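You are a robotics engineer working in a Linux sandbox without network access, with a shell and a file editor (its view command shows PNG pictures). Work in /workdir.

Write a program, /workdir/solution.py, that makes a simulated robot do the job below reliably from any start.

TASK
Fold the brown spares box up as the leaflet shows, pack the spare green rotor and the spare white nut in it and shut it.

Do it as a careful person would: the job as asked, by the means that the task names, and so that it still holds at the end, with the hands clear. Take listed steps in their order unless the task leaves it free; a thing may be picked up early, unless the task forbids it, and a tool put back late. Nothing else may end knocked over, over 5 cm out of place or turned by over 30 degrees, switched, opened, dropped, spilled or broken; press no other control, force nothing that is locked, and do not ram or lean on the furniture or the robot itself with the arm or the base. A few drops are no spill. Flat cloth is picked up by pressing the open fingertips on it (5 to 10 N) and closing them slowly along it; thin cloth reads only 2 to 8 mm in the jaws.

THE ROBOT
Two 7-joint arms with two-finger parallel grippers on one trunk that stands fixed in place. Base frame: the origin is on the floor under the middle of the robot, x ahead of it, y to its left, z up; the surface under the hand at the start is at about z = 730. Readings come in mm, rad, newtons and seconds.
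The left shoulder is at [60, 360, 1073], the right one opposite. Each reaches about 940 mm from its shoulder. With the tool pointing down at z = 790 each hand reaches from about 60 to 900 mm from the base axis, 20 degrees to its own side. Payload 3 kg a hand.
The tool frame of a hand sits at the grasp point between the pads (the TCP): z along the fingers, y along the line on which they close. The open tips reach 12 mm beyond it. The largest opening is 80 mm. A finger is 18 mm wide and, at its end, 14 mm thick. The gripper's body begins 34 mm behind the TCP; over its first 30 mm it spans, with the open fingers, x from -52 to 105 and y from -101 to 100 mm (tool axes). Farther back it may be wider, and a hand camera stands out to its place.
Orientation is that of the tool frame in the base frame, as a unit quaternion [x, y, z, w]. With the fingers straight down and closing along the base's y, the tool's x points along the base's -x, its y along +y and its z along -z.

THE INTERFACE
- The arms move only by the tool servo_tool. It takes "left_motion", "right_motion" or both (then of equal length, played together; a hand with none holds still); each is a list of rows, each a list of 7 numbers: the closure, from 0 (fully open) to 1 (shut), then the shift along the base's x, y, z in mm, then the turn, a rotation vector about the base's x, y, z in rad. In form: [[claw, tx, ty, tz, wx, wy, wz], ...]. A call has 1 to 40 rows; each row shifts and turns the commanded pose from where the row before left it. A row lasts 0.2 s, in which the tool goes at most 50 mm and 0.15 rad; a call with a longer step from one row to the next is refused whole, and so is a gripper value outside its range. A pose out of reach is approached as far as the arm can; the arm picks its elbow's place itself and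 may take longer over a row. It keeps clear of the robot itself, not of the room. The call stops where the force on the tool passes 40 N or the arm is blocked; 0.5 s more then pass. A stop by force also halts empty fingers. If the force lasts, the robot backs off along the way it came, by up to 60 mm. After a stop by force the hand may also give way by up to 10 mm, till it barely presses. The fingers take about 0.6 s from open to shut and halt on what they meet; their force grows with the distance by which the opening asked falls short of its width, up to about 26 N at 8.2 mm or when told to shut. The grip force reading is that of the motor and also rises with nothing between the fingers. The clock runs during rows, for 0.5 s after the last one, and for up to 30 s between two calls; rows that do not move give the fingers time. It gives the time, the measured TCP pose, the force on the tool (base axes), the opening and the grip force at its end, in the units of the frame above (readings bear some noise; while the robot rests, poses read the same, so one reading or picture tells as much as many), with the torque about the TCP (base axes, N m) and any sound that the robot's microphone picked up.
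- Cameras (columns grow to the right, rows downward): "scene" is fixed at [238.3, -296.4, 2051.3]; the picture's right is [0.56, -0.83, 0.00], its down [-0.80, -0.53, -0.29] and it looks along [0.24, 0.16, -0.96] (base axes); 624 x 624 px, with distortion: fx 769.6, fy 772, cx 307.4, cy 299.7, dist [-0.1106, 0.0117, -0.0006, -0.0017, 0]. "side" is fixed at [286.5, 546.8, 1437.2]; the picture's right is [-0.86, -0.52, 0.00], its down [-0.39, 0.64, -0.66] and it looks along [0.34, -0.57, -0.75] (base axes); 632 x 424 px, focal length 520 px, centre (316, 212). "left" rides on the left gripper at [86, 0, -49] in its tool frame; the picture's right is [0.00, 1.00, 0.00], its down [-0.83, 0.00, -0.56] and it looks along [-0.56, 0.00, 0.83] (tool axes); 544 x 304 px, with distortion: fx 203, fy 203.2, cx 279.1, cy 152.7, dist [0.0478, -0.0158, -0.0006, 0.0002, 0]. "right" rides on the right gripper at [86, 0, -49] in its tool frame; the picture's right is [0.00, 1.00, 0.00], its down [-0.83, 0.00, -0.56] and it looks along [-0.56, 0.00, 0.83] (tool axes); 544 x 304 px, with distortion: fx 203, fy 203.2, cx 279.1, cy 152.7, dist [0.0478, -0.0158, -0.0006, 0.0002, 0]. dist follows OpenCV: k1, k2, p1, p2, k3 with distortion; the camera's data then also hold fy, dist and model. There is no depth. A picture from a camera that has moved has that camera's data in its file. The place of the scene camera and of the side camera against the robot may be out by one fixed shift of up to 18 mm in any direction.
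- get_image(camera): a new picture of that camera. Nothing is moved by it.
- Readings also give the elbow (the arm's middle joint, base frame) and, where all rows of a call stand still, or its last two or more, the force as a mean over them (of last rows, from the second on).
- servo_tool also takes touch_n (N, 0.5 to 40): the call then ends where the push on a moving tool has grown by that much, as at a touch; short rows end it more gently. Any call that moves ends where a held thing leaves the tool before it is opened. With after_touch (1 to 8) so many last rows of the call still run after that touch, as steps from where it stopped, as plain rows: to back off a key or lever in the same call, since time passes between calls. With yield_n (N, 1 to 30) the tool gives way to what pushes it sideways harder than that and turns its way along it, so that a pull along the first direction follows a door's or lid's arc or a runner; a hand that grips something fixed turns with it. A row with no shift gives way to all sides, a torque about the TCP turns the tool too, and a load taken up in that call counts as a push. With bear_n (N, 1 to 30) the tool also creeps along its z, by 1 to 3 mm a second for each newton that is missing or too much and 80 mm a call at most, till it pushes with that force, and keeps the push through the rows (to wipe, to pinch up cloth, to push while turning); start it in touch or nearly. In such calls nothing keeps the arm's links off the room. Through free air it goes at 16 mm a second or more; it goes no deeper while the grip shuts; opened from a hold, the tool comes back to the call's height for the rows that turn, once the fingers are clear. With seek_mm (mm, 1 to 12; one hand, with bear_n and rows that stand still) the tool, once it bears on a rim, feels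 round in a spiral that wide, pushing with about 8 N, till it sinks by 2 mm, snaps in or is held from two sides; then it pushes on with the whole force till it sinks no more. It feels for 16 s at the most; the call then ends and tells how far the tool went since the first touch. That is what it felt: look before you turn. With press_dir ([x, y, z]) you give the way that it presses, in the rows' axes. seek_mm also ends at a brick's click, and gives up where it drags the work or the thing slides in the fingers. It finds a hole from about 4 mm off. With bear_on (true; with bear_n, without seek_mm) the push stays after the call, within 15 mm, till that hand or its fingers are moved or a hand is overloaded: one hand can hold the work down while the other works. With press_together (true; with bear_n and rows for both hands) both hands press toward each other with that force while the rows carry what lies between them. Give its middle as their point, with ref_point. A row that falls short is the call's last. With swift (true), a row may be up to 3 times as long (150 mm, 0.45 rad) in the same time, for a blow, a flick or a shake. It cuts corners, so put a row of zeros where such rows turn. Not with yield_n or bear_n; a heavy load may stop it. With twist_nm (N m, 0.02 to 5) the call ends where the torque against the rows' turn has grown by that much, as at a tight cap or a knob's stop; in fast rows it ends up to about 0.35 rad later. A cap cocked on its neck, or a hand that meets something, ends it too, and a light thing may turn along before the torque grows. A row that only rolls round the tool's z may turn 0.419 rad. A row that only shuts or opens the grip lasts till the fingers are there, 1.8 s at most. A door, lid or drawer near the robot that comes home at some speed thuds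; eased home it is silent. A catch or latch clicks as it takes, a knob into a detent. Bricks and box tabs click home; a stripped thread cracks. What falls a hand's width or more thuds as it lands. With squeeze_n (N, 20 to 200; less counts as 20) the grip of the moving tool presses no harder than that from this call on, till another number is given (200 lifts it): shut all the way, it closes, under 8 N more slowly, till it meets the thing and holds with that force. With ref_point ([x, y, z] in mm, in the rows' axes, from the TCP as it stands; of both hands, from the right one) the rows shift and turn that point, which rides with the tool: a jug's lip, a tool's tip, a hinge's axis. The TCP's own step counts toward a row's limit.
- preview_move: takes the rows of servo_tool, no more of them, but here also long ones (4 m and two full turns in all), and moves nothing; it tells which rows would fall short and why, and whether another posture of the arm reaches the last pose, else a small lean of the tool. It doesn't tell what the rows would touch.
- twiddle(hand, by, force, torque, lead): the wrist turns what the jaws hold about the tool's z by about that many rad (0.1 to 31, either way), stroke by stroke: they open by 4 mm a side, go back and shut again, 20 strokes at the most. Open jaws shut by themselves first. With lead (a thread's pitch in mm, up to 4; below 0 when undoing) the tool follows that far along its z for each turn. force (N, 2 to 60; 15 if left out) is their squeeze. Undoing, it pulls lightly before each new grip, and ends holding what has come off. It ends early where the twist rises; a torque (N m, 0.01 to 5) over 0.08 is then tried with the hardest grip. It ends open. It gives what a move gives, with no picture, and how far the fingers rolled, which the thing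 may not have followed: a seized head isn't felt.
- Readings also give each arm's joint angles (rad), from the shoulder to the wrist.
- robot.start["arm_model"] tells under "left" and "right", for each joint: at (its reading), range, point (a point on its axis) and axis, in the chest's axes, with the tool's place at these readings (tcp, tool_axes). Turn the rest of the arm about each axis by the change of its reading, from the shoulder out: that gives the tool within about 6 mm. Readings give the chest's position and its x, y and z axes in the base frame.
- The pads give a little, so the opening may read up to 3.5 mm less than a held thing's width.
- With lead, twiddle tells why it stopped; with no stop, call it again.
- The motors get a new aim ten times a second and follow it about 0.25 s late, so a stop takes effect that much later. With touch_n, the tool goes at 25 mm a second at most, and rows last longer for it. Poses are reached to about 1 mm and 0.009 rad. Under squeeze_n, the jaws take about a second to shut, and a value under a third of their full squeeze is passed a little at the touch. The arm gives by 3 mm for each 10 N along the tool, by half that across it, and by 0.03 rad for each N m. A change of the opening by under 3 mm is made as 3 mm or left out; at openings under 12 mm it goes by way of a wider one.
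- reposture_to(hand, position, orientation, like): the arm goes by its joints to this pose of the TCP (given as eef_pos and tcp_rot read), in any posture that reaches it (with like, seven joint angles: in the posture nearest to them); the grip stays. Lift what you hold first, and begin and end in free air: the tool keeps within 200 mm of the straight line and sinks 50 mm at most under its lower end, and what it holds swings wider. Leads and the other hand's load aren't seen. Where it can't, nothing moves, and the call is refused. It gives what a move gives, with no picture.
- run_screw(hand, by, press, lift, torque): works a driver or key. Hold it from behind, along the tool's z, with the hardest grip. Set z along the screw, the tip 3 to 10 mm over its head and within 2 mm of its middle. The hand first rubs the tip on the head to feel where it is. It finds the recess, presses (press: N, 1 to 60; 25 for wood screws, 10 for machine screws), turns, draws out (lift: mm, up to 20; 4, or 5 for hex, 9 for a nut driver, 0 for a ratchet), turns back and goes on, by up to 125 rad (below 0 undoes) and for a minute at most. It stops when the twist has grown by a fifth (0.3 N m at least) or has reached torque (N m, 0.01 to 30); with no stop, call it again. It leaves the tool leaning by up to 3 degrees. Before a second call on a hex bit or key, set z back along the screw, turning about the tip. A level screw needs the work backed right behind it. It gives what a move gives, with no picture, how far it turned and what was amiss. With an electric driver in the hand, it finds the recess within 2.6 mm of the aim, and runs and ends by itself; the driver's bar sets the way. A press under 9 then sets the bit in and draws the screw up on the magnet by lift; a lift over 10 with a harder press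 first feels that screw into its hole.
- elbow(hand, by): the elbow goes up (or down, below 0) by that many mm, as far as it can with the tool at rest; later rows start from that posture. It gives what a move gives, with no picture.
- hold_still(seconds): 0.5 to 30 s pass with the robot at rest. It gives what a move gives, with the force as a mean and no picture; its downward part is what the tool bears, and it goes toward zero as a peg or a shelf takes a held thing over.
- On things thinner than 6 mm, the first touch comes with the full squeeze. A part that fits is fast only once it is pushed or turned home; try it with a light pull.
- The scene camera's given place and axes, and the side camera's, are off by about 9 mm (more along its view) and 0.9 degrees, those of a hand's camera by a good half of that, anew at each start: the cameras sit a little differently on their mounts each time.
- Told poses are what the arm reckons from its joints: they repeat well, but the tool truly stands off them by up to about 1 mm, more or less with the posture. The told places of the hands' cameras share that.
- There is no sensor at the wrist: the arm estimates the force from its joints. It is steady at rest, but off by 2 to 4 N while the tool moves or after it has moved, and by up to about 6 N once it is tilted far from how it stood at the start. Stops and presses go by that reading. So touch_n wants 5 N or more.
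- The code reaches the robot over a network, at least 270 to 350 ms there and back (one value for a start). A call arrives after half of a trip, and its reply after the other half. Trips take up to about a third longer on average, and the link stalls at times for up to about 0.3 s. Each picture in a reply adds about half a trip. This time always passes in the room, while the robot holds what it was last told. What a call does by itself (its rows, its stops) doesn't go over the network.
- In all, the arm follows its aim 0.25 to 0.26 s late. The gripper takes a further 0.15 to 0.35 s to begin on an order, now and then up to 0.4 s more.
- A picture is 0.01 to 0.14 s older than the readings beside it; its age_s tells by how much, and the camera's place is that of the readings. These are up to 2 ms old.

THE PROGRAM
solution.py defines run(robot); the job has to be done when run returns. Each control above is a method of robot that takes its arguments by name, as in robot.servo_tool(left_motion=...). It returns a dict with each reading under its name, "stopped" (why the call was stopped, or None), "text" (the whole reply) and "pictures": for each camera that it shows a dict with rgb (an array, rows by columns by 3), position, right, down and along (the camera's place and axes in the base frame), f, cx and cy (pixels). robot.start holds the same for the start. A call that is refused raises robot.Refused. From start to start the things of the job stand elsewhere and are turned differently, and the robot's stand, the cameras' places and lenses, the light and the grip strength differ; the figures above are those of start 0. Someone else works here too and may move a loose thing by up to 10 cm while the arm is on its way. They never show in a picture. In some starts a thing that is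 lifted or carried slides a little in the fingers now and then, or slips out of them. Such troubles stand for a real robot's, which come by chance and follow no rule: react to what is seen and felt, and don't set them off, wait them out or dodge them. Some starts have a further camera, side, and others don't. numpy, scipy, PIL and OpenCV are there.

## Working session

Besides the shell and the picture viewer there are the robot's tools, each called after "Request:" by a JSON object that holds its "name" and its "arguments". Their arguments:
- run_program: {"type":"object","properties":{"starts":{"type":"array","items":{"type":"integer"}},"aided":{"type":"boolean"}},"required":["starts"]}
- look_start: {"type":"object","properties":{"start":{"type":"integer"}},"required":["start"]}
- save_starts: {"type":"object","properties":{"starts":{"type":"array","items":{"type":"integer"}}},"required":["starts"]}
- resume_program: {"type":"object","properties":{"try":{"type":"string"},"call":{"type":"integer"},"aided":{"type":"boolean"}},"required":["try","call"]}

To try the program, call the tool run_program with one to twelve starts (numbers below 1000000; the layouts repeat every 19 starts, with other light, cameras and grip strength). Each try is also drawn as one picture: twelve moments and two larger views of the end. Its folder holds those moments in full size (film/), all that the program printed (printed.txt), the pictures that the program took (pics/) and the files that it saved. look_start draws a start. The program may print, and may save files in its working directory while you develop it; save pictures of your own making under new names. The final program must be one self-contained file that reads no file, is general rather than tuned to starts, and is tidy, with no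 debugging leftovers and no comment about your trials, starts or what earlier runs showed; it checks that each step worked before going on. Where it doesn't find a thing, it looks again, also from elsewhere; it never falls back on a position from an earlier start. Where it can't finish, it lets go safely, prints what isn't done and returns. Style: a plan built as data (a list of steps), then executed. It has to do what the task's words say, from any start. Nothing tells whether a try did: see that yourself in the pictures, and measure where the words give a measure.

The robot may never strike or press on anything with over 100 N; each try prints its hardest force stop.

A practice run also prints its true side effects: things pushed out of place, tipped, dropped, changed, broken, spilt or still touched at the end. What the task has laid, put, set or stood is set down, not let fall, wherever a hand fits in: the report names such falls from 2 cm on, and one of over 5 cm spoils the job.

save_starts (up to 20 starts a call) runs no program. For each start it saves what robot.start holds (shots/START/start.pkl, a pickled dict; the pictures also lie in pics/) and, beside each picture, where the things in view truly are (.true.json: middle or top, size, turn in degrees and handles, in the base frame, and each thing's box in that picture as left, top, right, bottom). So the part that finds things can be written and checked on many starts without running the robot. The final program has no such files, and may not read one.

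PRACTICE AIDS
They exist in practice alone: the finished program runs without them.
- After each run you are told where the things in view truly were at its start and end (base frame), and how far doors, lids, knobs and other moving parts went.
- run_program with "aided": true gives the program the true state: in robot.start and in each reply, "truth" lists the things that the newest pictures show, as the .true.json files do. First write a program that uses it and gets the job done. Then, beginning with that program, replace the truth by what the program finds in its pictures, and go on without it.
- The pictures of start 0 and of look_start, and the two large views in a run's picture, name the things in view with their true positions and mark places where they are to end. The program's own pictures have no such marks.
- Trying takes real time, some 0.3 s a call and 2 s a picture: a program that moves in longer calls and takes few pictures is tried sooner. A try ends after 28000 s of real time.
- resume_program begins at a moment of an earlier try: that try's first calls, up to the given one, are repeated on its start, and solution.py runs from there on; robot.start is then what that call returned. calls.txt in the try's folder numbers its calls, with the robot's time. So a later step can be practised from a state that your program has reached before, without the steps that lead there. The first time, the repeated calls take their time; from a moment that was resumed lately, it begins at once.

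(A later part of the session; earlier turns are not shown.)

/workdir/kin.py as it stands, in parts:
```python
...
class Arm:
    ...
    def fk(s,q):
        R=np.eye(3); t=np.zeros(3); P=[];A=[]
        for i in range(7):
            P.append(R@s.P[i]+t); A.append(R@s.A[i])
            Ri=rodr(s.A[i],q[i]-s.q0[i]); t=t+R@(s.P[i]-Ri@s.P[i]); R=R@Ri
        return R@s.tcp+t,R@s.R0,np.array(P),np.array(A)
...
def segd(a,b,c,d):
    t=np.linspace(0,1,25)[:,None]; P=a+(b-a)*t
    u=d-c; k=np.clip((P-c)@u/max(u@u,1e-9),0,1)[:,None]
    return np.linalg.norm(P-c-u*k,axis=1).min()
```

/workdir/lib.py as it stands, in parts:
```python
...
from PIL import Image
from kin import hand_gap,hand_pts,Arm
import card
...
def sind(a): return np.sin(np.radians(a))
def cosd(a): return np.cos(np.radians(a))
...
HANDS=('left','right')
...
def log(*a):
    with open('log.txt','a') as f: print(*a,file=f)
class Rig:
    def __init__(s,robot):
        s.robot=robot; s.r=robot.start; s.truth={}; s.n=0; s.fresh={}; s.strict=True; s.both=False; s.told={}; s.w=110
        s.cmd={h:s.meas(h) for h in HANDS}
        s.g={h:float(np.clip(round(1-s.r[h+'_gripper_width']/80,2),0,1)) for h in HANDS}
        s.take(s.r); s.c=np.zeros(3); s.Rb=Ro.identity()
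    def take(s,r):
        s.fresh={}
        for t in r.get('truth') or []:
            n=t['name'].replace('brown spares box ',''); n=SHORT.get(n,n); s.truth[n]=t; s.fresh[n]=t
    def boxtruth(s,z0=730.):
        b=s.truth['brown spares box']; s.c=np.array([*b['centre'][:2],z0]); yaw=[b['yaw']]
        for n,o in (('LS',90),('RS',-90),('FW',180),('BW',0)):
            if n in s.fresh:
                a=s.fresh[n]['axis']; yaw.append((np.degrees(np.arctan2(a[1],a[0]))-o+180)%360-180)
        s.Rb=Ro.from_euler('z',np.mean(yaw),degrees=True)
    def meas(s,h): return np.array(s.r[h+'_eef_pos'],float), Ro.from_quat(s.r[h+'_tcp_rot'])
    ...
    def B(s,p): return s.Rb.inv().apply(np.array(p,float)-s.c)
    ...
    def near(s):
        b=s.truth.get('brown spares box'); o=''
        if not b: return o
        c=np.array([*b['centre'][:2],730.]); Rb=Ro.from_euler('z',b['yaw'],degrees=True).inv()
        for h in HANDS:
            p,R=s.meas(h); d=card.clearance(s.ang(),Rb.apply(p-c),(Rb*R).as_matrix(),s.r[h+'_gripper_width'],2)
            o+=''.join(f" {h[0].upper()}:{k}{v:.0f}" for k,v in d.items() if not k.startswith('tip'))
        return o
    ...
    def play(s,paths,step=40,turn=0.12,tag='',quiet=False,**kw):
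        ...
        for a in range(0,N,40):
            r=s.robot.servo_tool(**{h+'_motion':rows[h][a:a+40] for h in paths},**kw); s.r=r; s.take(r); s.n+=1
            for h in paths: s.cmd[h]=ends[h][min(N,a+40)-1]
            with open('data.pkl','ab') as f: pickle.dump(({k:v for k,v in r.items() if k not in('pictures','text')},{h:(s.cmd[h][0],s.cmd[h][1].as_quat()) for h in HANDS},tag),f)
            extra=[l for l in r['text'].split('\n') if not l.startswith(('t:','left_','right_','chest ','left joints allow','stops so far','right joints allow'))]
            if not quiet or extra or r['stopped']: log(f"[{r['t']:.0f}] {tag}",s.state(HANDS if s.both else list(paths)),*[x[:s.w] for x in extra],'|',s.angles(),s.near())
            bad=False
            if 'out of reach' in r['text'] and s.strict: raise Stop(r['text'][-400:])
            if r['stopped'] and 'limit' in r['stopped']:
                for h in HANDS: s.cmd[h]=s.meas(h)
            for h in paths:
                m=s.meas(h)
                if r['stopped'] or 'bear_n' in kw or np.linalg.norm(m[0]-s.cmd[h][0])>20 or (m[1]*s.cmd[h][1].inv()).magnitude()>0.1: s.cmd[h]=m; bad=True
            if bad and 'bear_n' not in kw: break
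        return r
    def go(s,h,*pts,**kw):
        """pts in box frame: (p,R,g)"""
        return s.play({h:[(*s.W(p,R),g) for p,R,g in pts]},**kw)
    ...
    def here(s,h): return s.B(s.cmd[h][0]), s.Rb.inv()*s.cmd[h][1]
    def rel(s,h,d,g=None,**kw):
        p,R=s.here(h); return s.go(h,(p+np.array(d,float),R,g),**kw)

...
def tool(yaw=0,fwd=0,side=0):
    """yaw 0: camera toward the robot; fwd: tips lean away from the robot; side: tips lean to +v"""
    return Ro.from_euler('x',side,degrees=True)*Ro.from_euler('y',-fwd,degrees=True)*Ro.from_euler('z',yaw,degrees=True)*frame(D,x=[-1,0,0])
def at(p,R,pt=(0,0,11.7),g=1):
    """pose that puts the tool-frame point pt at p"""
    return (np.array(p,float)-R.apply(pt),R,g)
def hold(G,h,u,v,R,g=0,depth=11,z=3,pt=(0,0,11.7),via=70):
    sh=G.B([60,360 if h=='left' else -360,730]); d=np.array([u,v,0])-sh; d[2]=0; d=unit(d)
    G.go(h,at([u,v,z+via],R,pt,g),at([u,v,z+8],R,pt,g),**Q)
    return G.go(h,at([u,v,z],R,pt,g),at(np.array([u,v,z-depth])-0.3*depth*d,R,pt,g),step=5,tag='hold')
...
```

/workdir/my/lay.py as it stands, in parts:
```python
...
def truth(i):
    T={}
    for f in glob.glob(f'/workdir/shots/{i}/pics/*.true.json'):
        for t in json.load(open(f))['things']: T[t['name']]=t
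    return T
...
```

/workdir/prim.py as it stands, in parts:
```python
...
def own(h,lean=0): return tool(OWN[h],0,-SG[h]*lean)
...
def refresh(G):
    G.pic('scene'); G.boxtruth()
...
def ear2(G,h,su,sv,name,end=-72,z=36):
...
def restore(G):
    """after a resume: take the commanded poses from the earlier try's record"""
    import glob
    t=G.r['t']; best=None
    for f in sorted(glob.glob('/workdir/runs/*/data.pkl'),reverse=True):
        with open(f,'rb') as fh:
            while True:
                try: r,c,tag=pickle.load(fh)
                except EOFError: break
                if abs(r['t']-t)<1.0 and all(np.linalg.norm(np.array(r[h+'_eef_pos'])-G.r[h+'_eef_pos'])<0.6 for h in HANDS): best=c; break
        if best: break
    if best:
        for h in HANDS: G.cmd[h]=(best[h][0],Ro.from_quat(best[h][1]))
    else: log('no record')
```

Request:
{"name": "resume_program", "arguments": {"try": "052_start0", "call": 98, "aided": true}}

```text
start 0: the program ran to its end; ended at 211 s after 15 calls; force stops 0; side effects: none; picture: runs/053_start0/film.png
truly, at the start (base frame, mm): brown spares box middle [541.0, -29.0, 731.0], turned -7.0 degrees; spare green rotor middle [562.0, -396.0, 746.0], turned -139.0 degrees; brown spares box inside top [541.0, -27.0, 733.0], turned -7.0 degrees; spare white nut middle [550.0, -301.0, 743.0], turned -169.0 degrees; brown spares box right side middle [661.0, -43.0, 731.0], turned to 0.0 degrees (shut 90.0, open 0.0); brown spares box right back ear middle [674.0, 69.0, 731.0], turned to 0.0 degrees (shut 90.0, open 0.0); brown spares box back wall middle [554.0, 83.0, 731.0], turned to -0.0 degrees (shut 90.0, open 0.0); brown spares box right front ear middle [647.0, -157.0, 731.0],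 turned to -0.0 degrees (shut 90.0, open 0.0); brown spares box front wall middle [528.0, -142.0, 731.0], turned to -0.0 degrees (shut 90.0, open 0.0); brown spares box wall top middle [525.0, -169.0, 731.0], turned to -0.0 degrees (shut 90.0, open 0.0); brown spares box left side middle [421.0, -15.0, 731.0], turned to 0.0 degrees (shut 90.0, open 0.0); brown spares box right lid wing middle [677.0, 181.0, 731.0], turned to 0.0 degrees (shut 90.0, open 0.0); spares box leaflet middle [903.0, -4.0, 863.0], turned -87.0 degrees; brown spares box lid middle [567.0, 191.0, 731.0], turned to 0.0 degrees (shut 90.0, open 0.0); brown spares box inner wall middle [521.0, -196.0, 731.0], turned to 0.0 degrees (shut 90.0, open 0.0); brown spares box left back ear middle [435.0, 97.0, 731.0], turned to 0.0 degrees (shut 90.0, open 0.0)
truly, at the end (base frame, mm): brown spares box middle [477.0, 21.0, 732.0], turned -1.0 degrees; spare green rotor middle [562.0, -396.0, 746.0], turned -139.0 degrees; brown spares box inside top [477.0, 23.0, 733.0], turned -1.0 degrees; spare white nut middle [550.0, -301.0, 743.0], turned -169.0 degrees; brown spares box lid flap middle [483.0, 346.0, 732.0], turned to 0.0 degrees (shut 90.0, open 0.0); grey tray middle [562.0, -362.0, 735.0], turned -169.0 degrees; brown spares box left lid wing middle [370.0, 248.0, 732.0], turned to 0.1 degrees (shut 90.0, open 0.0); brown spares box lid middle [481.0, 242.0, 731.0], turned to 0.0 degrees (shut 90.0, open 0.0); brown spares box right lid wing middle [592.0, 243.0, 732.0], turned to 0.1 degrees (shut 90.0, open 0.0); brown spares box left back ear middle [379.0, 135.0, 755.0], turned to -7.1 degrees (shut 90.0, open 0.0); brown spares box back wall middle [479.0, 134.0, 731.0], turned to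 -0.0 degrees (shut 90.0, open 0.0); brown spares box right back ear middle [577.0, 132.0, 755.0], turned to -2.4 degrees (shut 90.0, open 0.0); brown spares box wall top middle [475.0, -65.0, 780.0], turned to 89.5 degrees (shut 90.0, open 0.0); brown spares box front wall middle [475.0, -68.0, 756.0], turned to 89.4 degrees (shut 90.0, open 0.0)
truly, parts that move: brown spares box right side turns from 90 (shut) to 0 (open) degrees: 0 at the start, 0 to 90.2 on the way, 89.2 at the end; brown spares box right back ear turns from 90 (shut) to 0 (open) degrees: 0 at the start, -2.4 to 0 on the way, -2.4 at the end; brown spares box back wall turns from 90 (shut) to 0 (open) degrees: -0 at the start, -0 to 0.1 on the way, -0 at the end; brown spares box right front ear turns from 90 (shut) to 0 (open) degrees: -0 at the start, -0 to 95.5 on the way, 89.6 at the end; brown spares box front wall turns from 90 (shut) to 0 (open) degrees: -0 at the start, -0 to 90.6 on the way, 89.4 at the end; brown spares box wall top turns from 90 (shut) to 0 (open) degrees: -0 at the start, -0 to 97.9 on the way, 89.5 at the end; brown spares box left side turns from 90 (shut) to 0 (open) degrees: 0 at the start, 0 to 90 on the way, 89.2 at the end; brown spares box right lid wing turns from 90 (shut) to 0 (open) degrees: 0 at the start, 0 to 0.1 on the way, 0.1 at the end
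```

```bash
cd /workdir; C=400 my/L
```

```text
/workdir/runs/053_start0
[192] above  R 51,-84,68 e 1,0,-1 F 0,-1,-2 | LS=89 RS=89 RF=90 LB=-7 RB=-2 FW=90 WT=77 IW=102 box=0,0,2 y-1 
[193] 52  R 50,-84,64 e 0,0,1 F -3,-1,1 | WT=78 IW=101 box=0,0,1 y-1 
{}
[194] 50  R 50,-84,64 e 0,0,2 F -3,-2,5 heard: click, click | WT=80 IW=98 box=0,0,1 y-1 
{}
[195] 48  R 50,-84,64 e 0,0,4 F -5,-3,10 |  box=0,0,1 y-1 
{}
[196] 46  R 50,-83,64 e 0,1,6 F -3,-1,14 | RF=91 WT=82 IW=97 box=0,0,1 y-1 
{}
[197] 44  R 50,-83,63 e 0,1,8 F -5,-2,18 | WT=85 IW=94 box=0,0,1 y-1 
{}
[198] 42  R 50,-83,63 e 0,1,9 F -6,-3,23 | FW=90 WT=88 IW=92 box=0,0,1 y-1 
{}
[199] 40  R 50,-83,63 e 0,1,11 F -8,-4,28 | WT=89 IW=90 box=1,0,1 y-1 
{}
[201] free  R 50,-84,101 e 0,0,0 F -1,1,-2 | RF=90 FW=89 box=1,0,1 y-1 
t: 200.8
left_eef_pos: [462.3, 140.5, 744.8]
left_tcp_rot: [0.011, 1.0, 0.0, 0.004]
left_force: [-4.0, 0.4, 3.3]
left_ft_torque: [0.14, -0.22, 0.11]
left_gripper_width: 80.0
left_finger_force: 0.1
left_joint angles: [0.887, 0.517, -0.276, 2.447, 0.609, 0.229, 0.028]
left_elbow: [220.1, 200.0, 1308.9]
right_eef_pos: [524.3, -64.1, 831.3]
right_tcp_rot: [1.0, -0.009, 0.003, -0.001]
right_force: [-0.8, 0.8, -2.5]
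right_ft_torque: [0.04, -0.06, -0.05]
right_gripper_width: 0.0
right_finger_force: 19.3
right_joint angles: [-0.077, 0.503, 0.616, 2.196, -0.534, 0.585, -2.189]
right_elbow: [274.0, -329.1, 1316.9]
right joints allow a turn about the tool's z of: [5.061, -1.745]
chest position: [-0.1, 0.1, 1072.9]
chest axes: [[1.0, 0.0, 0.0001], [0.0, 1.0, 0.0], [-0.0001, 0.0, 1.0]]
 box=1,0,2 y-1
```

View /workdir/runs/053_start0/a.png

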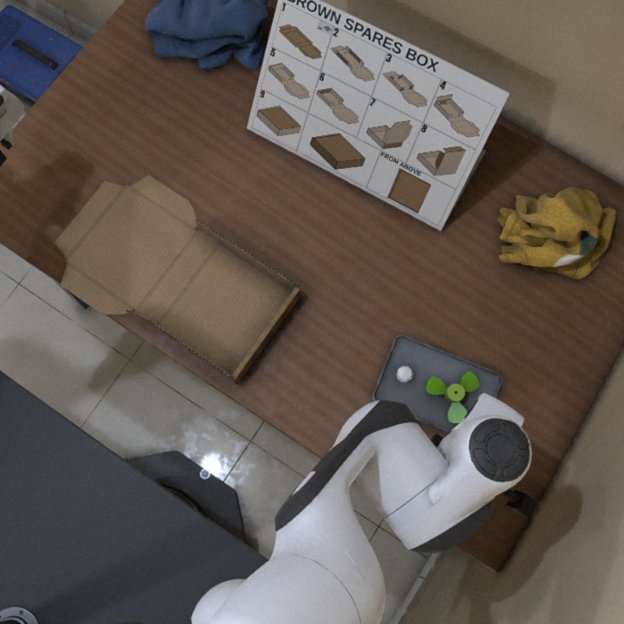

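```bash
cd /workdir; tail -1 runs/053_start0/calls.txt; cat >> prim.py <<'EOF'

def nose(R,d):
    """tool-frame point at the middle of the shut tip's lower edge that leads along d"""
    a=R.inv().apply(d)
    return (9*np.sign(a[0]),0,11.7) if abs(a[0])>abs(a[1]) else (0,14*np.sign(a[1]),11.7)
def flip(G,h,H,o,L,R,name,stops,top=62,pre=5.5,eng=7,dig=2):
    """lift a flat panel by its edge and sweep it over"""
    H=np.array(H,float); o=np.array([*o,0.]); pt=nose(R,-o); gap=0.7
    def P(s,z): return at(np.r_[H,z]+o*s,R,pt,1)
    p,_=G.here(h)
    G.go(h,(p*[1,1,0]+[0,0,max(p[2],90)],G.here(h)[1],1),P(L-22,80),P(L-22,8),**Q)
    G.go(h,P(L-22,0.5),step=3,**Q)
    zc=G.B(G.meas(h)[0])[2]-11.7
    z=zc-3+gap+1.5
    G.go(h,P(L-22,9),P(L+6,9),P(L+6,z),step=10,**Q)
    for j in range(3):
        e=G.B(G.meas(h)[0])[2]-11.7-(zc-3+gap)
        if abs(e)<0.25: break
        z-=e; G.go(h,P(L+6,z),step=4,**Q)
    G.go(h,P(L-1,z),P(L-7,z+0.5),step=3,tag=f'{name} press zc{zc:.1f} e{e:.1f}')
    edge=(G.B(G.meas(h)[0])-P(0,0)[0])@o; d=edge-L; log(f'  edge {d:+.1f}')
    G.go(h,*[P(d+(L-pre)*cosd(a),z+(L-pre/3)*sind(a)) for a in np.linspace(0,top,9)],step=10,tag='arc')
    a0=0.575*top-7; r=L-eng
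    def A(a):
        if a<=85: return P(d+L*cosd(a)+1.5*sind(a)-3,1.5+L*sind(a)-eng)
        return P(d+r*cosd(a)-1.0*sind(a),1.5+r*sind(a)-1.5*cosd(a)-dig*max(0,-cosd(a)))
    G.go(h,P(d+L+8,L*sind(top)),P(d+L+8,1.5+L*sind(a0)-eng-2),step=15,tag='off')
    for a1 in stops:
        G.go(h,*[A(a) for a in np.linspace(a0,a1,int(abs(a1-a0)/10)+2)],step=10,tag=f'{a1}'); a0=a1
    G.go(h,*[A(a) for a in np.arange(a0,88,-15)],P(d+15,L-3),P(d+15,80),step=14,tag='free')
def lift(G,h,z=100):
    p,R=G.here(h); G.go(h,([p[0],p[1],max(p[2],z)],R,None),**Q)
EOF
cat > solution.py <<'EOF'
import sys; sys.path.insert(0,'/workdir')
from prim import *
def run(robot):
    G=Rig(robot); restore(G); refresh(G)
    G.go('right',at([0,-20,120],own('right')),**Q)
    hold(G,'right',0,-30,tool(0),depth=10)
    ear2(G,'left',-1,1,'LB',end=-64)
    ear2(G,'left',1,1,'RB',end=-64)
    lift(G,'left'); G.go('left',at([0,330,100],own('left')),**Q)
    lift(G,'right'); G.go('right',at([-55,113,100],tool(0)),**Q)
    hold(G,'right',-55,113,tool(0),depth=11); G.boxtruth()
    flip(G,'left',(92,258),(1,0),41,own('left'),'RW',[120,172],dig=4)
    G.go('left',at([0,330,100],own('left')),**Q)
    lift(G,'right'); G.go('right',at([55,113,100],tool(90)),at([55,113,100],tool(180)),**Q)
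    hold(G,'right',55,113,tool(180),depth=11); G.boxtruth()
    flip(G,'left',(-92,258),(-1,0),41,own('left'),'LW',[120,172],dig=4)
    G.go('left',at([0,360,100],own('left')),**Q)
    lift(G,'right'); G.go('right',at([0,180,100],own('right',12)),**Q)
    hold(G,'right',0,180,own('right',12),depth=11,pt=(9,0,11.7)); G.boxtruth()
    flip(G,'left',(0,305.6),(0,1),40.4,own('left'),'FL',[100,145])
    lift(G,'right')
EOF
```

```text
113 210.6 s get_image
```

```bash
cd /workdir; python - <<'EOF'
s=open('solution.py').read()
s=s.replace("""    G.go('right',at([0,-20,120],own('right')),**Q)
    hold(G,'right',0,-30,tool(0),depth=10)
""","""    G.go('right',at([0,-100,130],own('right')),**Q)
    hold(G,'right',0,-92,own('right',10),depth=7,z=51)
""").replace("lift(G,'right'); G.go('right',at([-55,113,100],tool(0)),**Q)","lift(G,'right',130); G.go('right',at([-55,113,110],tool(0)),**Q)")
open('solution.py','w').write(s)
EOF
```

```text
(no output)
```

Request:
{"name": "resume_program", "arguments": {"try": "053_start0", "call": 113, "aided": true}}

```text
start 0: the program ran to its end; ended at 344 s after 60 calls; force stops 0; side effects: none; picture: runs/054_start0/film.png
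truly, at the start (base frame, mm): brown spares box middle [541.0, -29.0, 731.0], turned -7.0 degrees; spare green rotor middle [562.0, -396.0, 746.0], turned -139.0 degrees; brown spares box inside top [541.0, -27.0, 733.0], turned -7.0 degrees; spare white nut middle [550.0, -301.0, 743.0], turned -169.0 degrees; brown spares box right side middle [661.0, -43.0, 731.0], turned to 0.0 degrees (shut 90.0, open 0.0); brown spares box right back ear middle [674.0, 69.0, 731.0], turned to 0.0 degrees (shut 90.0, open 0.0); brown spares box back wall middle [554.0, 83.0, 731.0], turned to -0.0 degrees (shut 90.0, open 0.0); brown spares box right front ear middle [647.0, -157.0, 731.0], turned to -0.0 degrees (shut 90.0, open 0.0); brown spares box front wall middle [528.0, -142.0, 731.0], turned to -0.0 degrees (shut 90.0, open 0.0); brown spares box wall top middle [525.0, -169.0, 731.0], turned to -0.0 degrees (shut 90.0, open 0.0); brown spares box left side middle [421.0, -15.0, 731.0], turned to 0.0 degrees (shut 90.0, open 0.0); brown spares box right lid wing middle [677.0, 181.0, 731.0], turned to 0.0 degrees (shut 90.0, open 0.0); spares box leaflet middle [903.0, -4.0, 863.0], turned -87.0 degrees; brown spares box lid middle [567.0, 191.0, 731.0], turned to 0.0 degrees (shut 90.0, open 0.0); brown spares box inner wall middle [521.0, -196.0, 731.0], turned to 0.0 degrees (shut 90.0, open 0.0); brown spares box left back ear middle [435.0, 97.0, 731.0], turned to 0.0 degrees (shut 90.0, open 0.0)
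truly, at the end (base frame, mm): brown spares box middle [475.0, 19.0, 732.0], turned -1.0 degrees; spare green rotor middle [562.0, -396.0, 746.0], turned -139.0 degrees; brown spares box inside top [475.0, 21.0, 733.0], turned -1.0 degrees; spare white nut middle [550.0, -301.0, 743.0], turned -169.0 degrees; brown spares box lid flap middle [482.0, 344.0, 732.0], turned to 0.0 degrees (shut 90.0, open 0.0); brown spares box lid middle [479.0, 240.0, 731.0], turned to 0.0 degrees (shut 90.0, open 0.0); brown spares box back wall middle [477.0, 132.0, 732.0], turned to -0.0 degrees (shut 90.0, open 0.0); brown spares box right back ear middle [575.0, 130.0, 755.0], turned to -2.4 degrees (shut 90.0, open 0.0); brown spares box left back ear middle [377.0, 133.0, 755.0], turned to -7.0 degrees (shut 90.0, open 0.0); brown spares box left lid wing middle [369.0, 246.0, 732.0], turned to 0.1 degrees (shut 90.0, open 0.0); brown spares box right lid wing middle [590.0, 241.0, 732.0], turned to 0.1 degrees (shut 90.0, open 0.0); brown spares box left side middle [378.0, 21.0, 756.0], turned to 89.2 degrees (shut 90.0, open 0.0); brown spares box right side middle [572.0, 17.0, 756.0], turned to 89.2 degrees (shut 90.0, open 0.0); brown spares box wall top middle [473.0, -67.0, 780.0], turned to 89.5 degrees (shut 90.0, open 0.0); brown spares box front wall middle [473.0, -70.0, 756.0], turned to 89.4 degrees (shut 90.0, open 0.0)
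truly, parts that move: brown spares box right side turns from 90 (shut) to 0 (open) degrees: 0 at the start, 0 to 89.2 on the way, 89.2 at the end; brown spares box right back ear turns from 90 (shut) to 0 (open) degrees: 0 at the start, -2.4 to 0 on the way, -2.4 at the end; brown spares box back wall turns from 90 (shut) to 0 (open) degrees: -0 at the start, -0.1 to -0 on the way, -0 at the end; brown spares box right front ear turns from 90 (shut) to 0 (open) degrees: -0 at the start, -0 to 90.6 on the way, 89.6 at the end; brown spares box front wall turns from 90 (shut) to 0 (open) degrees: -0 at the start, -0 to 90.6 on the way, 89.4 at the end; brown spares box wall top turns from 90 (shut) to 0 (open) degrees: -0 at the start, -0 to 89.5 on the way, 89.5 at the end; brown spares box left side turns from 90 (shut) to 0 (open) degrees: 0 at the start, 0 to 89.2 on the way, 89.2 at the end; brown spares box right lid wing turns from 90 (shut) to 0 (open) degrees: 0 at the start, 0 to 0.1 on the way, 0.1 at the end
```

```bash
cd /workdir; my/L
```

```text
/workdir/runs/054_start0
[218] hold  R 1,-96,61 e 2,0,6 F 0,0,10 | LS=89 RS=89 RF=90 LB=-7 RB=-2 FW=89 WT=90 IW=90 box=0,0,2 y-1 
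[224] LB a  L -51,97,60 e 4,-2,12 F -2,-2,0 |  box=0,0,2 y-1 
[226] LB  L -49,71,60 e 3,-2,12 F -1,0,0 |  box=0,0,2 y-1 
[228] free  L -57,133,114 e 3,-2,12 F -3,-1,-1 |  box=0,0,2 y-1 
[234] RB a  L 58,97,60 e 3,-2,12 F -1,-3,0 |  box=0,0,2 y-1 
[236] RB  L 55,71,60 e 3,-2,12 F -2,-1,1 |  box=0,0,2 y-1 
[238] free  L 63,133,114 e 3,-2,12 F -1,-3,-1 |  box=0,0,2 y-1 
[250] hold  R -54,112,15 e 3,1,11 F -2,-2,20 |  box=-1,-1,1 y-1 
[260] RW press zc13.0 e-0.0  L 142,255,23 e 2,-3,12 F 0,-2,1 |  box=0,0,1 y-1 
  edge -4.5
[262] arc  L 120,254,57 e 2,-4,13 F -1,-3,0 |  box=0,0,1 y-1 
[264] off  L 153,255,36 e 2,-3,12 F -2,-3,-2 |  box=0,0,1 y-1 
[268] 120  L 86,255,54 e 3,-3,12 F 0,-1,0 |  box=0,0,1 y-1 
[270] 172  L 70,256,28 e 3,-2,12 F -1,-1,0 |  box=0,0,1 y-1 
[273] free  L 119,255,104 e 2,-3,12 F -1,0,0 |  box=0,0,1 y-1 
[286] hold  R 55,112,15 e 3,2,11 F -2,-2,17 |  box=0,0,1 y-1 
[296] LW press zc12.7 e0.1  L -138,256,22 e 2,-2,12 F 0,-1,0 |  box=0,0,1 y-1 
  edge -8.7
[299] arc  L -113,256,57 e 1,-2,12 F -1,-1,0 |  box=0,0,1 y-1 
[301] off  L -145,255,36 e 2,-3,13 F 0,0,1 |  box=0,0,1 y-1 
[304] 120  L -77,255,53 e 2,-3,12 F -2,-1,1 |  box=0,0,1 y-1 
[307] 172  L -62,256,27 e 1,-2,12 F -3,-2,0 the left forearm leant on something, up to 16 N |  box=0,0,1 y-1 
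[310] free  L -110,255,104 e 2,-3,12 F -1,-1,-1 the left forearm leant on something, up to 6 N |  box=0,0,1 y-1 
[320] hold  R 0,186,16 e 2,2,11 F 0,0,18 |  box=-1,0,2 y-1 
[330] FL press zc13.0 e-0.2  L 2,345,23 e 2,-3,13 F 0,-2,1 |  box=0,0,2 y-1 
  edge -9.7
[333] arc  L 3,319,56 e 3,-2,12 F -1,-1,1 |  box=0,0,2 y-1 
[334] off  L 3,351,36 e 3,-2,12 F -1,0,1 |  box=0,0,2 y-1 
[337] 100  L 3,296,58 e 3,-2,12 F -1,-2,0 |  box=0,0,2 y-1 
[339] 145  L 3,275,44 e 3,-2,12 F -1,-1,0 |  box=0,0,2 y-1 
[342] free  L 2,318,105 e 2,-2,13 F -1,0,-1 |  box=0,0,2 y-1 
```

View /workdir/runs/054_start0/film.png

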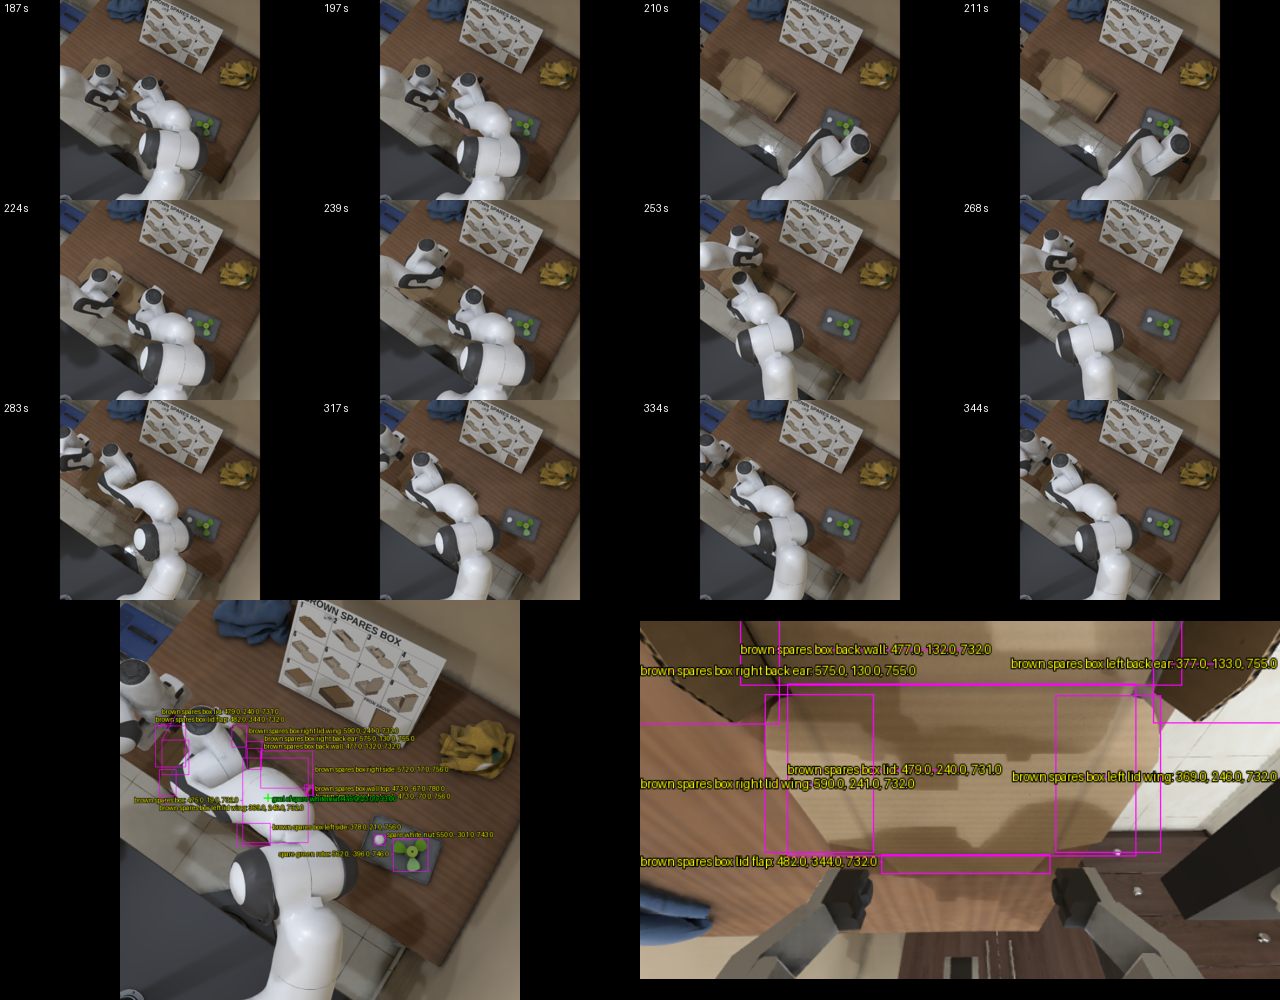

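```bash
cd /workdir; cat >> kin.py <<'EOF'

def capsules(arm,q,h):
    p,R,P,A=arm.fk(np.array(q,float))
    def meet(i,j):
        t=np.linalg.lstsq(np.c_[A[i],-A[j]],P[j]-P[i],rcond=None)[0]; return P[i]+A[i]*t[0]
    S=meet(0,1); W=meet(4,5); E=P[3]+A[3]*((W-P[3])@A[3]); z=R[:,2]
    f=A[4]*np.sign(A[4]@(W-E)); J=P[6]+A[6]*((W-P[6])@A[6])
    side=np.cross(-z,J-W); side/=np.linalg.norm(side); side*=(1 if h=='right' else -1)
    return {'upper':(S,E,65),'fore':(E,W-f*230,62),'fork':(W-f*200+side*45,W+side*88,36),'knob':(W+side*60,W+side*88,44),'l6':(W,J,50),'l7':(J-z*36,J+z*110,47)}
def seg2(a,b,c,d):
    return segd(a,b,c,d)
def arm_gap(arms,qs):
    L=capsules(arms['left'],qs['left'],'left'); Rr=capsules(arms['right'],qs['right'],'right')
    return min((segd(a,b,c,d)-r-s,k+'/'+m) for k,(a,b,r) in L.items() for m,(c,d,s) in Rr.items())
EOF
cat > my/gap.py <<'EOF'
import sys,pickle; sys.path.insert(0,'/workdir')
from kin import *
st=pickle.load(open('/workdir/shots/0/start.pkl','rb')); arms={h:Arm(st,h) for h in ('left','right')}
for run in sys.argv[1:]:
    with open(f'/workdir/runs/{run}/data.pkl','rb') as f:
        while True:
            try: r,c,tag=pickle.load(f)
            except EOFError: break
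            g,n=arm_gap(arms,{h:r[h+'_joint angles'] for h in arms})
            if g<35: print(run,int(r['t']),tag[:12],round(g),n)
EOF
python my/gap.py 054_start0 030_start0 032_start0 052_start0 | awk '{printf "%s; ", $0}' | sed 's/_start0//g' | fold -w 220
```

```text
054 247  19 knob/l6; 054 252  23 fork/l7; 054 254  20 fork/l7; 054 259 RW press zc1 30 fork/l7; 054 262 arc 26 fork/l7; 054 267 120 1 knob/l7; 054 270 172 -11 fork/l7; 054 275  33 knob/l7; 054 276  11 knob/l6; 054 289  1
8 knob/knob; 054 290  13 knob/knob; 054 292  35 knob/knob; 054 294  24 knob/knob; 054 296 LW press zc1 19 knob/knob; 054 300 off 33 knob/knob; 054 304 120 18 knob/knob; 054 306 172 0 knob/knob; 054 339 145 20 l7/l7; 030 
49 152 4 l6/knob; 030 84 152 22 l6/knob; 030 108 RF172 31 knob/knob; 030 117 LF45 29 knob/l6; 030 119 LF90 -1 knob/l6; 032 167 pinch 34 knob/l6; 
```

```bash
cd /workdir; python - <<'EOF'
s=open('lib.py').read()
s=s.replace("from kin import hand_gap,hand_pts,Arm","from kin import hand_gap,hand_pts,Arm,arm_gap")
s=s.replace("s.take(s.r); s.c=np.zeros(3)","s.arms={h:Arm(pickle.load(open('/workdir/shots/0/start.pkl','rb')),h) for h in HANDS}\n        s.take(s.r); s.c=np.zeros(3)")
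s=s.replace("""        b=s.truth.get('brown spares box'); o=''
        if not b: return o""","""        b=s.truth.get('brown spares box'); o=''
        g,n=arm_gap(s.arms,{h:s.r[h+'_joint angles'] for h in HANDS})
        if g<25: o=f' {n}{g:.0f}'
        if not b: return o""")
s=s.replace("if r['stopped'] and 'limit' in r['stopped']:","if r['stopped'] and ('limit' in r['stopped'] or 'measured one' in r['text']):")
open('lib.py','w').write(s)
s=open('prim.py').read()
s=s.replace("def flip(G,h,H,o,L,R,name,stops,top=62,pre=5.5,eng=7,dig=2):","def flip(G,h,H,o,L,R,name,stops,top=62,pre=5.5,eng=7,dig=2,R2=None):")
s=s.replace("""    G.go(h,P(d+L+8,L*sind(top)),P(d+L+8,1.5+L*sind(a0)-eng-2),step=15,tag='off')""","""    off=P(d+L+8,L*sind(top))
    if R2 is not None: R=R2
    G.go(h,off,P(d+L+8,L*sind(top)),P(d+L+8,1.5+L*sind(a0)-eng),step=15,tag='off')""")
s=s.replace("""    else: log('no record')""","""    else: log('no record')
    for h in HANDS:
        if np.linalg.norm(G.r[h+'_force'])<7: G.cmd[h]=G.meas(h)""")
open('prim.py','w').write(s)
EOF
cat > solution.py <<'EOF'
import sys; sys.path.insert(0,'/workdir')
from prim import *
def run(robot):
    G=Rig(robot); restore(G); refresh(G)
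    G.go('right',at([0,-100,130],own('right')),**Q)
    hold(G,'right',0,-92,own('right',10),depth=7,z=51)
    ear2(G,'left',-1,1,'LB',end=-64)
    ear2(G,'left',1,1,'RB',end=-64)
    lift(G,'left'); G.go('left',at([0,330,100],own('left')),**Q)
    lift(G,'right',130); G.go('right',at([0,180,120],own('right',18)),**Q)
    hold(G,'right',0,180,own('right',18),g=0.4,depth=12,pt=(9,0,11.7)); G.boxtruth()
    flip(G,'left',(92,266),(1,0),41,own('left'),'RW',[120,172],dig=4,R2=own('left',12))
    G.go('left',at([60,330,100],own('left',12)),at([-60,330,100],own('left',12)),**Q)
    flip(G,'left',(-92,266),(-1,0),41,own('left'),'LW',[120,172],dig=4,R2=own('left',12))
    G.go('left',at([0,360,100],own('left')),**Q)
    flip(G,'left',(0,305.6),(0,1),40.4,own('left'),'FL',[100,145],R2=own('left',12))
    lift(G,'right')
EOF
```

```text
(no output)
```

Request:
{"name": "resume_program", "arguments": {"try": "053_start0", "call": 113, "aided": true}}

```text
start 0: the program ran to its end; ended at 329 s after 54 calls; force stops 0; side effects: none; picture: runs/055_start0/film.png
truly, at the start (base frame, mm): brown spares box middle [541.0, -29.0, 731.0], turned -7.0 degrees; spare green rotor middle [562.0, -396.0, 746.0], turned -139.0 degrees; brown spares box inside top [541.0, -27.0, 733.0], turned -7.0 degrees; spare white nut middle [550.0, -301.0, 743.0], turned -169.0 degrees; brown spares box right side middle [661.0, -43.0, 731.0], turned to 0.0 degrees (shut 90.0, open 0.0); brown spares box right back ear middle [674.0, 69.0, 731.0], turned to 0.0 degrees (shut 90.0, open 0.0); brown spares box back wall middle [554.0, 83.0, 731.0], turned to -0.0 degrees (shut 90.0, open 0.0); brown spares box right front ear middle [647.0, -157.0, 731.0], turned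 to -0.0 degrees (shut 90.0, open 0.0); brown spares box front wall middle [528.0, -142.0, 731.0], turned to -0.0 degrees (shut 90.0, open 0.0); brown spares box wall top middle [525.0, -169.0, 731.0], turned to -0.0 degrees (shut 90.0, open 0.0); brown spares box left side middle [421.0, -15.0, 731.0], turned to 0.0 degrees (shut 90.0, open 0.0); brown spares box right lid wing middle [677.0, 181.0, 731.0], turned to 0.0 degrees (shut 90.0, open 0.0); spares box leaflet middle [903.0, -4.0, 863.0], turned -87.0 degrees; brown spares box lid middle [567.0, 191.0, 731.0], turned to 0.0 degrees (shut 90.0, open 0.0); brown spares box inner wall middle [521.0, -196.0, 731.0], turned to 0.0 degrees (shut 90.0, open 0.0); brown spares box left back ear middle [435.0, 97.0, 731.0], turned to 0.0 degrees (shut 90.0, open 0.0)
truly, at the end (base frame, mm): brown spares box middle [476.0, 16.0, 732.0], turned -2.0 degrees; spare green rotor middle [562.0, -396.0, 746.0], turned -139.0 degrees; brown spares box inside top [476.0, 18.0, 733.0], turned -2.0 degrees; spare white nut middle [550.0, -301.0, 743.0], turned -169.0 degrees; brown spares box lid flap middle [485.0, 341.0, 732.0], turned to 0.2 degrees (shut 90.0, open 0.0); brown spares box lid middle [482.0, 238.0, 731.0], turned to 0.0 degrees (shut 90.0, open 0.0); brown spares box back wall middle [479.0, 130.0, 732.0], turned to -0.0 degrees (shut 90.0, open 0.0); brown spares box left lid wing middle [392.0, 243.0, 750.0], turned to 97.2 degrees (shut 90.0, open 0.0); brown spares box right lid wing middle [574.0, 238.0, 750.0], turned to 90.8 degrees (shut 90.0, open 0.0); brown spares box left back ear middle [406.0, 116.0, 756.0], turned to 64.2 degrees (shut 90.0, open 0.0); brown spares box right back ear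 middle [551.0, 112.0, 756.0], turned to 64.3 degrees (shut 90.0, open 0.0); brown spares box left side middle [379.0, 19.0, 756.0], turned to 89.2 degrees (shut 90.0, open 0.0); brown spares box right side middle [573.0, 14.0, 756.0], turned to 89.2 degrees (shut 90.0, open 0.0); brown spares box wall top middle [473.0, -70.0, 780.0], turned to 89.5 degrees (shut 90.0, open 0.0); brown spares box inner wall middle [474.0, -66.0, 756.0], turned to 89.6 degrees (shut 90.0, open 0.0); brown spares box front wall middle [473.0, -73.0, 756.0], turned to 89.4 degrees (shut 90.0, open 0.0)
truly, parts that move: brown spares box right side turns from 90 (shut) to 0 (open) degrees: 0 at the start, 0 to 89.2 on the way, 89.2 at the end; brown spares box right back ear turns from 90 (shut) to 0 (open) degrees: 0 at the start, -2.4 to 126.7 on the way, 64.3 at the end; brown spares box back wall turns from 90 (shut) to 0 (open) degrees: -0 at the start, -0.1 to -0 on the way, -0 at the end; brown spares box right front ear turns from 90 (shut) to 0 (open) degrees: -0 at the start, -0 to -0 on the way, -0 at the end; brown spares box front wall turns from 90 (shut) to 0 (open) degrees: -0 at the start, -0 to 89.4 on the way, 89.4 at the end; brown spares box wall top turns from 90 (shut) to 0 (open) degrees: -0 at the start, -0 to 89.5 on the way, 89.5 at the end; brown spares box left side turns from 90 (shut) to 0 (open) degrees: 0 at the start, 0 to 89.2 on the way, 89.2 at the end; brown spares box right lid wing turns from 90 (shut) to 0 (open) degrees: 0 at the start, 0 to 172 on the way, 90.8 at the end
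```

```bash
cd /workdir; my/L
```

```text
/workdir/runs/055_start0
[217] hold  R 0,-94,62 e 2,1,6 F -1,-2,11 | LS=89 RS=89 LF=90 LB=-7 RB=-2 FW=89 WT=90 IW=90 box=0,0,2 y-1 
[224] LB a  L -54,98,48 e 1,-1,0 F -2,1,0 | LB=88 box=0,0,2 y-1 
[225] LB  L -52,72,48 e 0,-1,0 F -1,0,-1 | LB=126 box=0,0,2 y-1 
[228] free  L -60,134,102 e 0,-1,0 F -1,-2,-1 | LB=64 box=0,0,2 y-1 
[234] RB a  L 55,98,48 e 0,-1,0 F -3,0,-1 | RB=87 box=0,0,2 y-1 
[235] RB  L 51,72,48 e -1,-1,0 F -2,1,0 | RB=127 box=0,0,2 y-1 
[238] free  L 59,135,102 e -1,0,0 F -1,-1,-1 | RB=64 box=0,0,2 y-1 
[249] hold  R 0,185,17 e 3,3,12 F 0,1,17 w47.5 f0 |  box=-1,-1,2 y-1 
[261] RW press zc2.9 e0.2  L 143,266,14 e 3,0,2 F 9,0,-1 | RW=2 box=0,0,2 y-1  knob/l61
  edge -4.4
[263] arc  L 120,266,48 e 1,0,3 F 5,0,3 | RW=61 box=0,0,2 y0  knob/l64
[266] off  L 149,267,27 e -1,-1,2 F -1,-1,-1 | RW=28 box=0,0,2 y0 
[269] 120  L 85,267,45 e 1,-1,4 F 1,-4,6 | RW=121 box=0,0,2 y0 
[271] 172  L 67,267,20 e -1,-1,4 F 0,-2,8 | RW=172 box=0,0,2 y0  knob/l622
[275] free  L 116,267,92 e -1,-2,0 F -2,-1,1 | RW=91 box=0,0,2 y0 
[287] LW press zc3.2 e0.1  L -144,266,13 e -4,0,0 F -11,1,1 |  box=1,-1,2 y-1 
  edge -3.0
[289] arc  L -123,265,47 e -3,-1,0 F -7,1,2 | LW=57 box=1,-2,2 y-2 
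[292] off  L -153,267,26 e -1,-1,0 F -1,-1,0 | LW=26 box=1,-2,2 y-2 
[295] 120  L -86,267,43 e 0,-1,2 F -4,-2,6 | LW=121 box=1,-2,2 y-2 
[297] 172  L -70,267,19 e -1,-1,4 F -4,-2,11 | LW=172 box=1,-2,2 y-2 
[302] free  L -119,267,92 e -1,-1,0 F -2,-1,-1 | LW=97 box=1,-1,2 y-2 
[315] FL press zc3.0 e-0.4  L -2,351,13 e -2,3,1 F -3,12,0 |  box=1,-2,2 y-2 
  edge -3.9
[318] arc  L -1,326,47 e -1,-1,1 F -2,-1,0 |  box=1,-4,2 y-2 
[320] off  L -1,359,25 e -1,-2,1 F -1,-1,1 |  box=1,-4,2 y-2 
[323] 100  L -1,305,45 e -1,-1,1 F -1,-1,0 |  box=1,-4,2 y-2 
[325] 145  L -1,283,31 e -1,-2,1 F -1,-1,0 |  box=1,-4,2 y-2 
[328] free  L -2,326,91 e -2,-2,1 F 0,0,-2 |  box=1,-4,2 y-2 
```

```bash
cd /workdir; my/C 302 055; cat >> prim.py <<'EOF'
def lidpt(b,l,d=168.6,off=1.5):
    return np.array([89+48*cosd(b)+d*cosd(b+l)+off*sind(b+l),1.5+48*sind(b)+d*sind(b+l)-off*cosd(b+l)])
def lid_up(G,h='left'):
    R=tool(0); pt=nose(R,[0,-1,0]); gap=0.7
    def P(v,z): return at([0,v,z],R,pt,1)
    lift(G,h); G.go(h,P(335,90),P(335,8),**Q)
    z=2.0; G.go(h,P(330,z),step=5,**Q)
    for j in range(3):
        e=G.B(G.meas(h)[0])[2]-11.7-gap
        if abs(e)<0.25: break
        z-=e; G.go(h,P(330,z),step=4,**Q)
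    G.go(h,P(310,z),P(302,z+.5),step=4,tag='lid press')
    r=216.6+1.5-6
    for a0,a1 in ((0,15),(15,35),(35,60)):
        G.go(h,*[P(89+r*cosd(a),z+r*sind(a)) for a in np.linspace(a0,a1,6)],step=14,tag=f'arc{a1}')
    G.go(h,P(240,170),P(320,130),P(330,100),step=25,tag='off')
EOF
cat > solution.py <<'EOF'
import sys; sys.path.insert(0,'/workdir')
from prim import *
def run(robot):
    G=Rig(robot); restore(G); refresh(G)
    G.rel('right',[0,0,-4],tag='more')
    G.go('left',at([0,380,100],own('left')),at([0,380,100],tool(0)),**Q)
    flip(G,'left',(0,305.6),(0,1),40.4,tool(0),'FL',[100,145],R2=own('left',12))
    lift(G,'right',130); G.go('right',at([0,-100,130],own('right')),**Q)
    hold(G,'right',0,-92,own('right',10),depth=11,z=51); G.boxtruth()
    lid_up(G)
EOF
python - <<'EOF'
s=open('/workdir/prim.py').read()
s=s.replace("""    if R2 is not None: R=R2
    G.go(h,off,P(d+L+8,L*sind(top)),P(d+L+8,1.5+L*sind(a0)-eng),step=15,tag='off')""","""    far=P(d+L+25,L*sind(top))
    if R2 is not None: R=R2; pt=nose(R,-o)
    G.go(h,off,far,P(d+L+25,L*sind(top)),P(d+L+8,1.5+L*sind(a0)-eng),step=15,tag='off')""")
open('/workdir/prim.py','w').write(s)
EOF
```

```text
153 302.4 s servo_tool
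```

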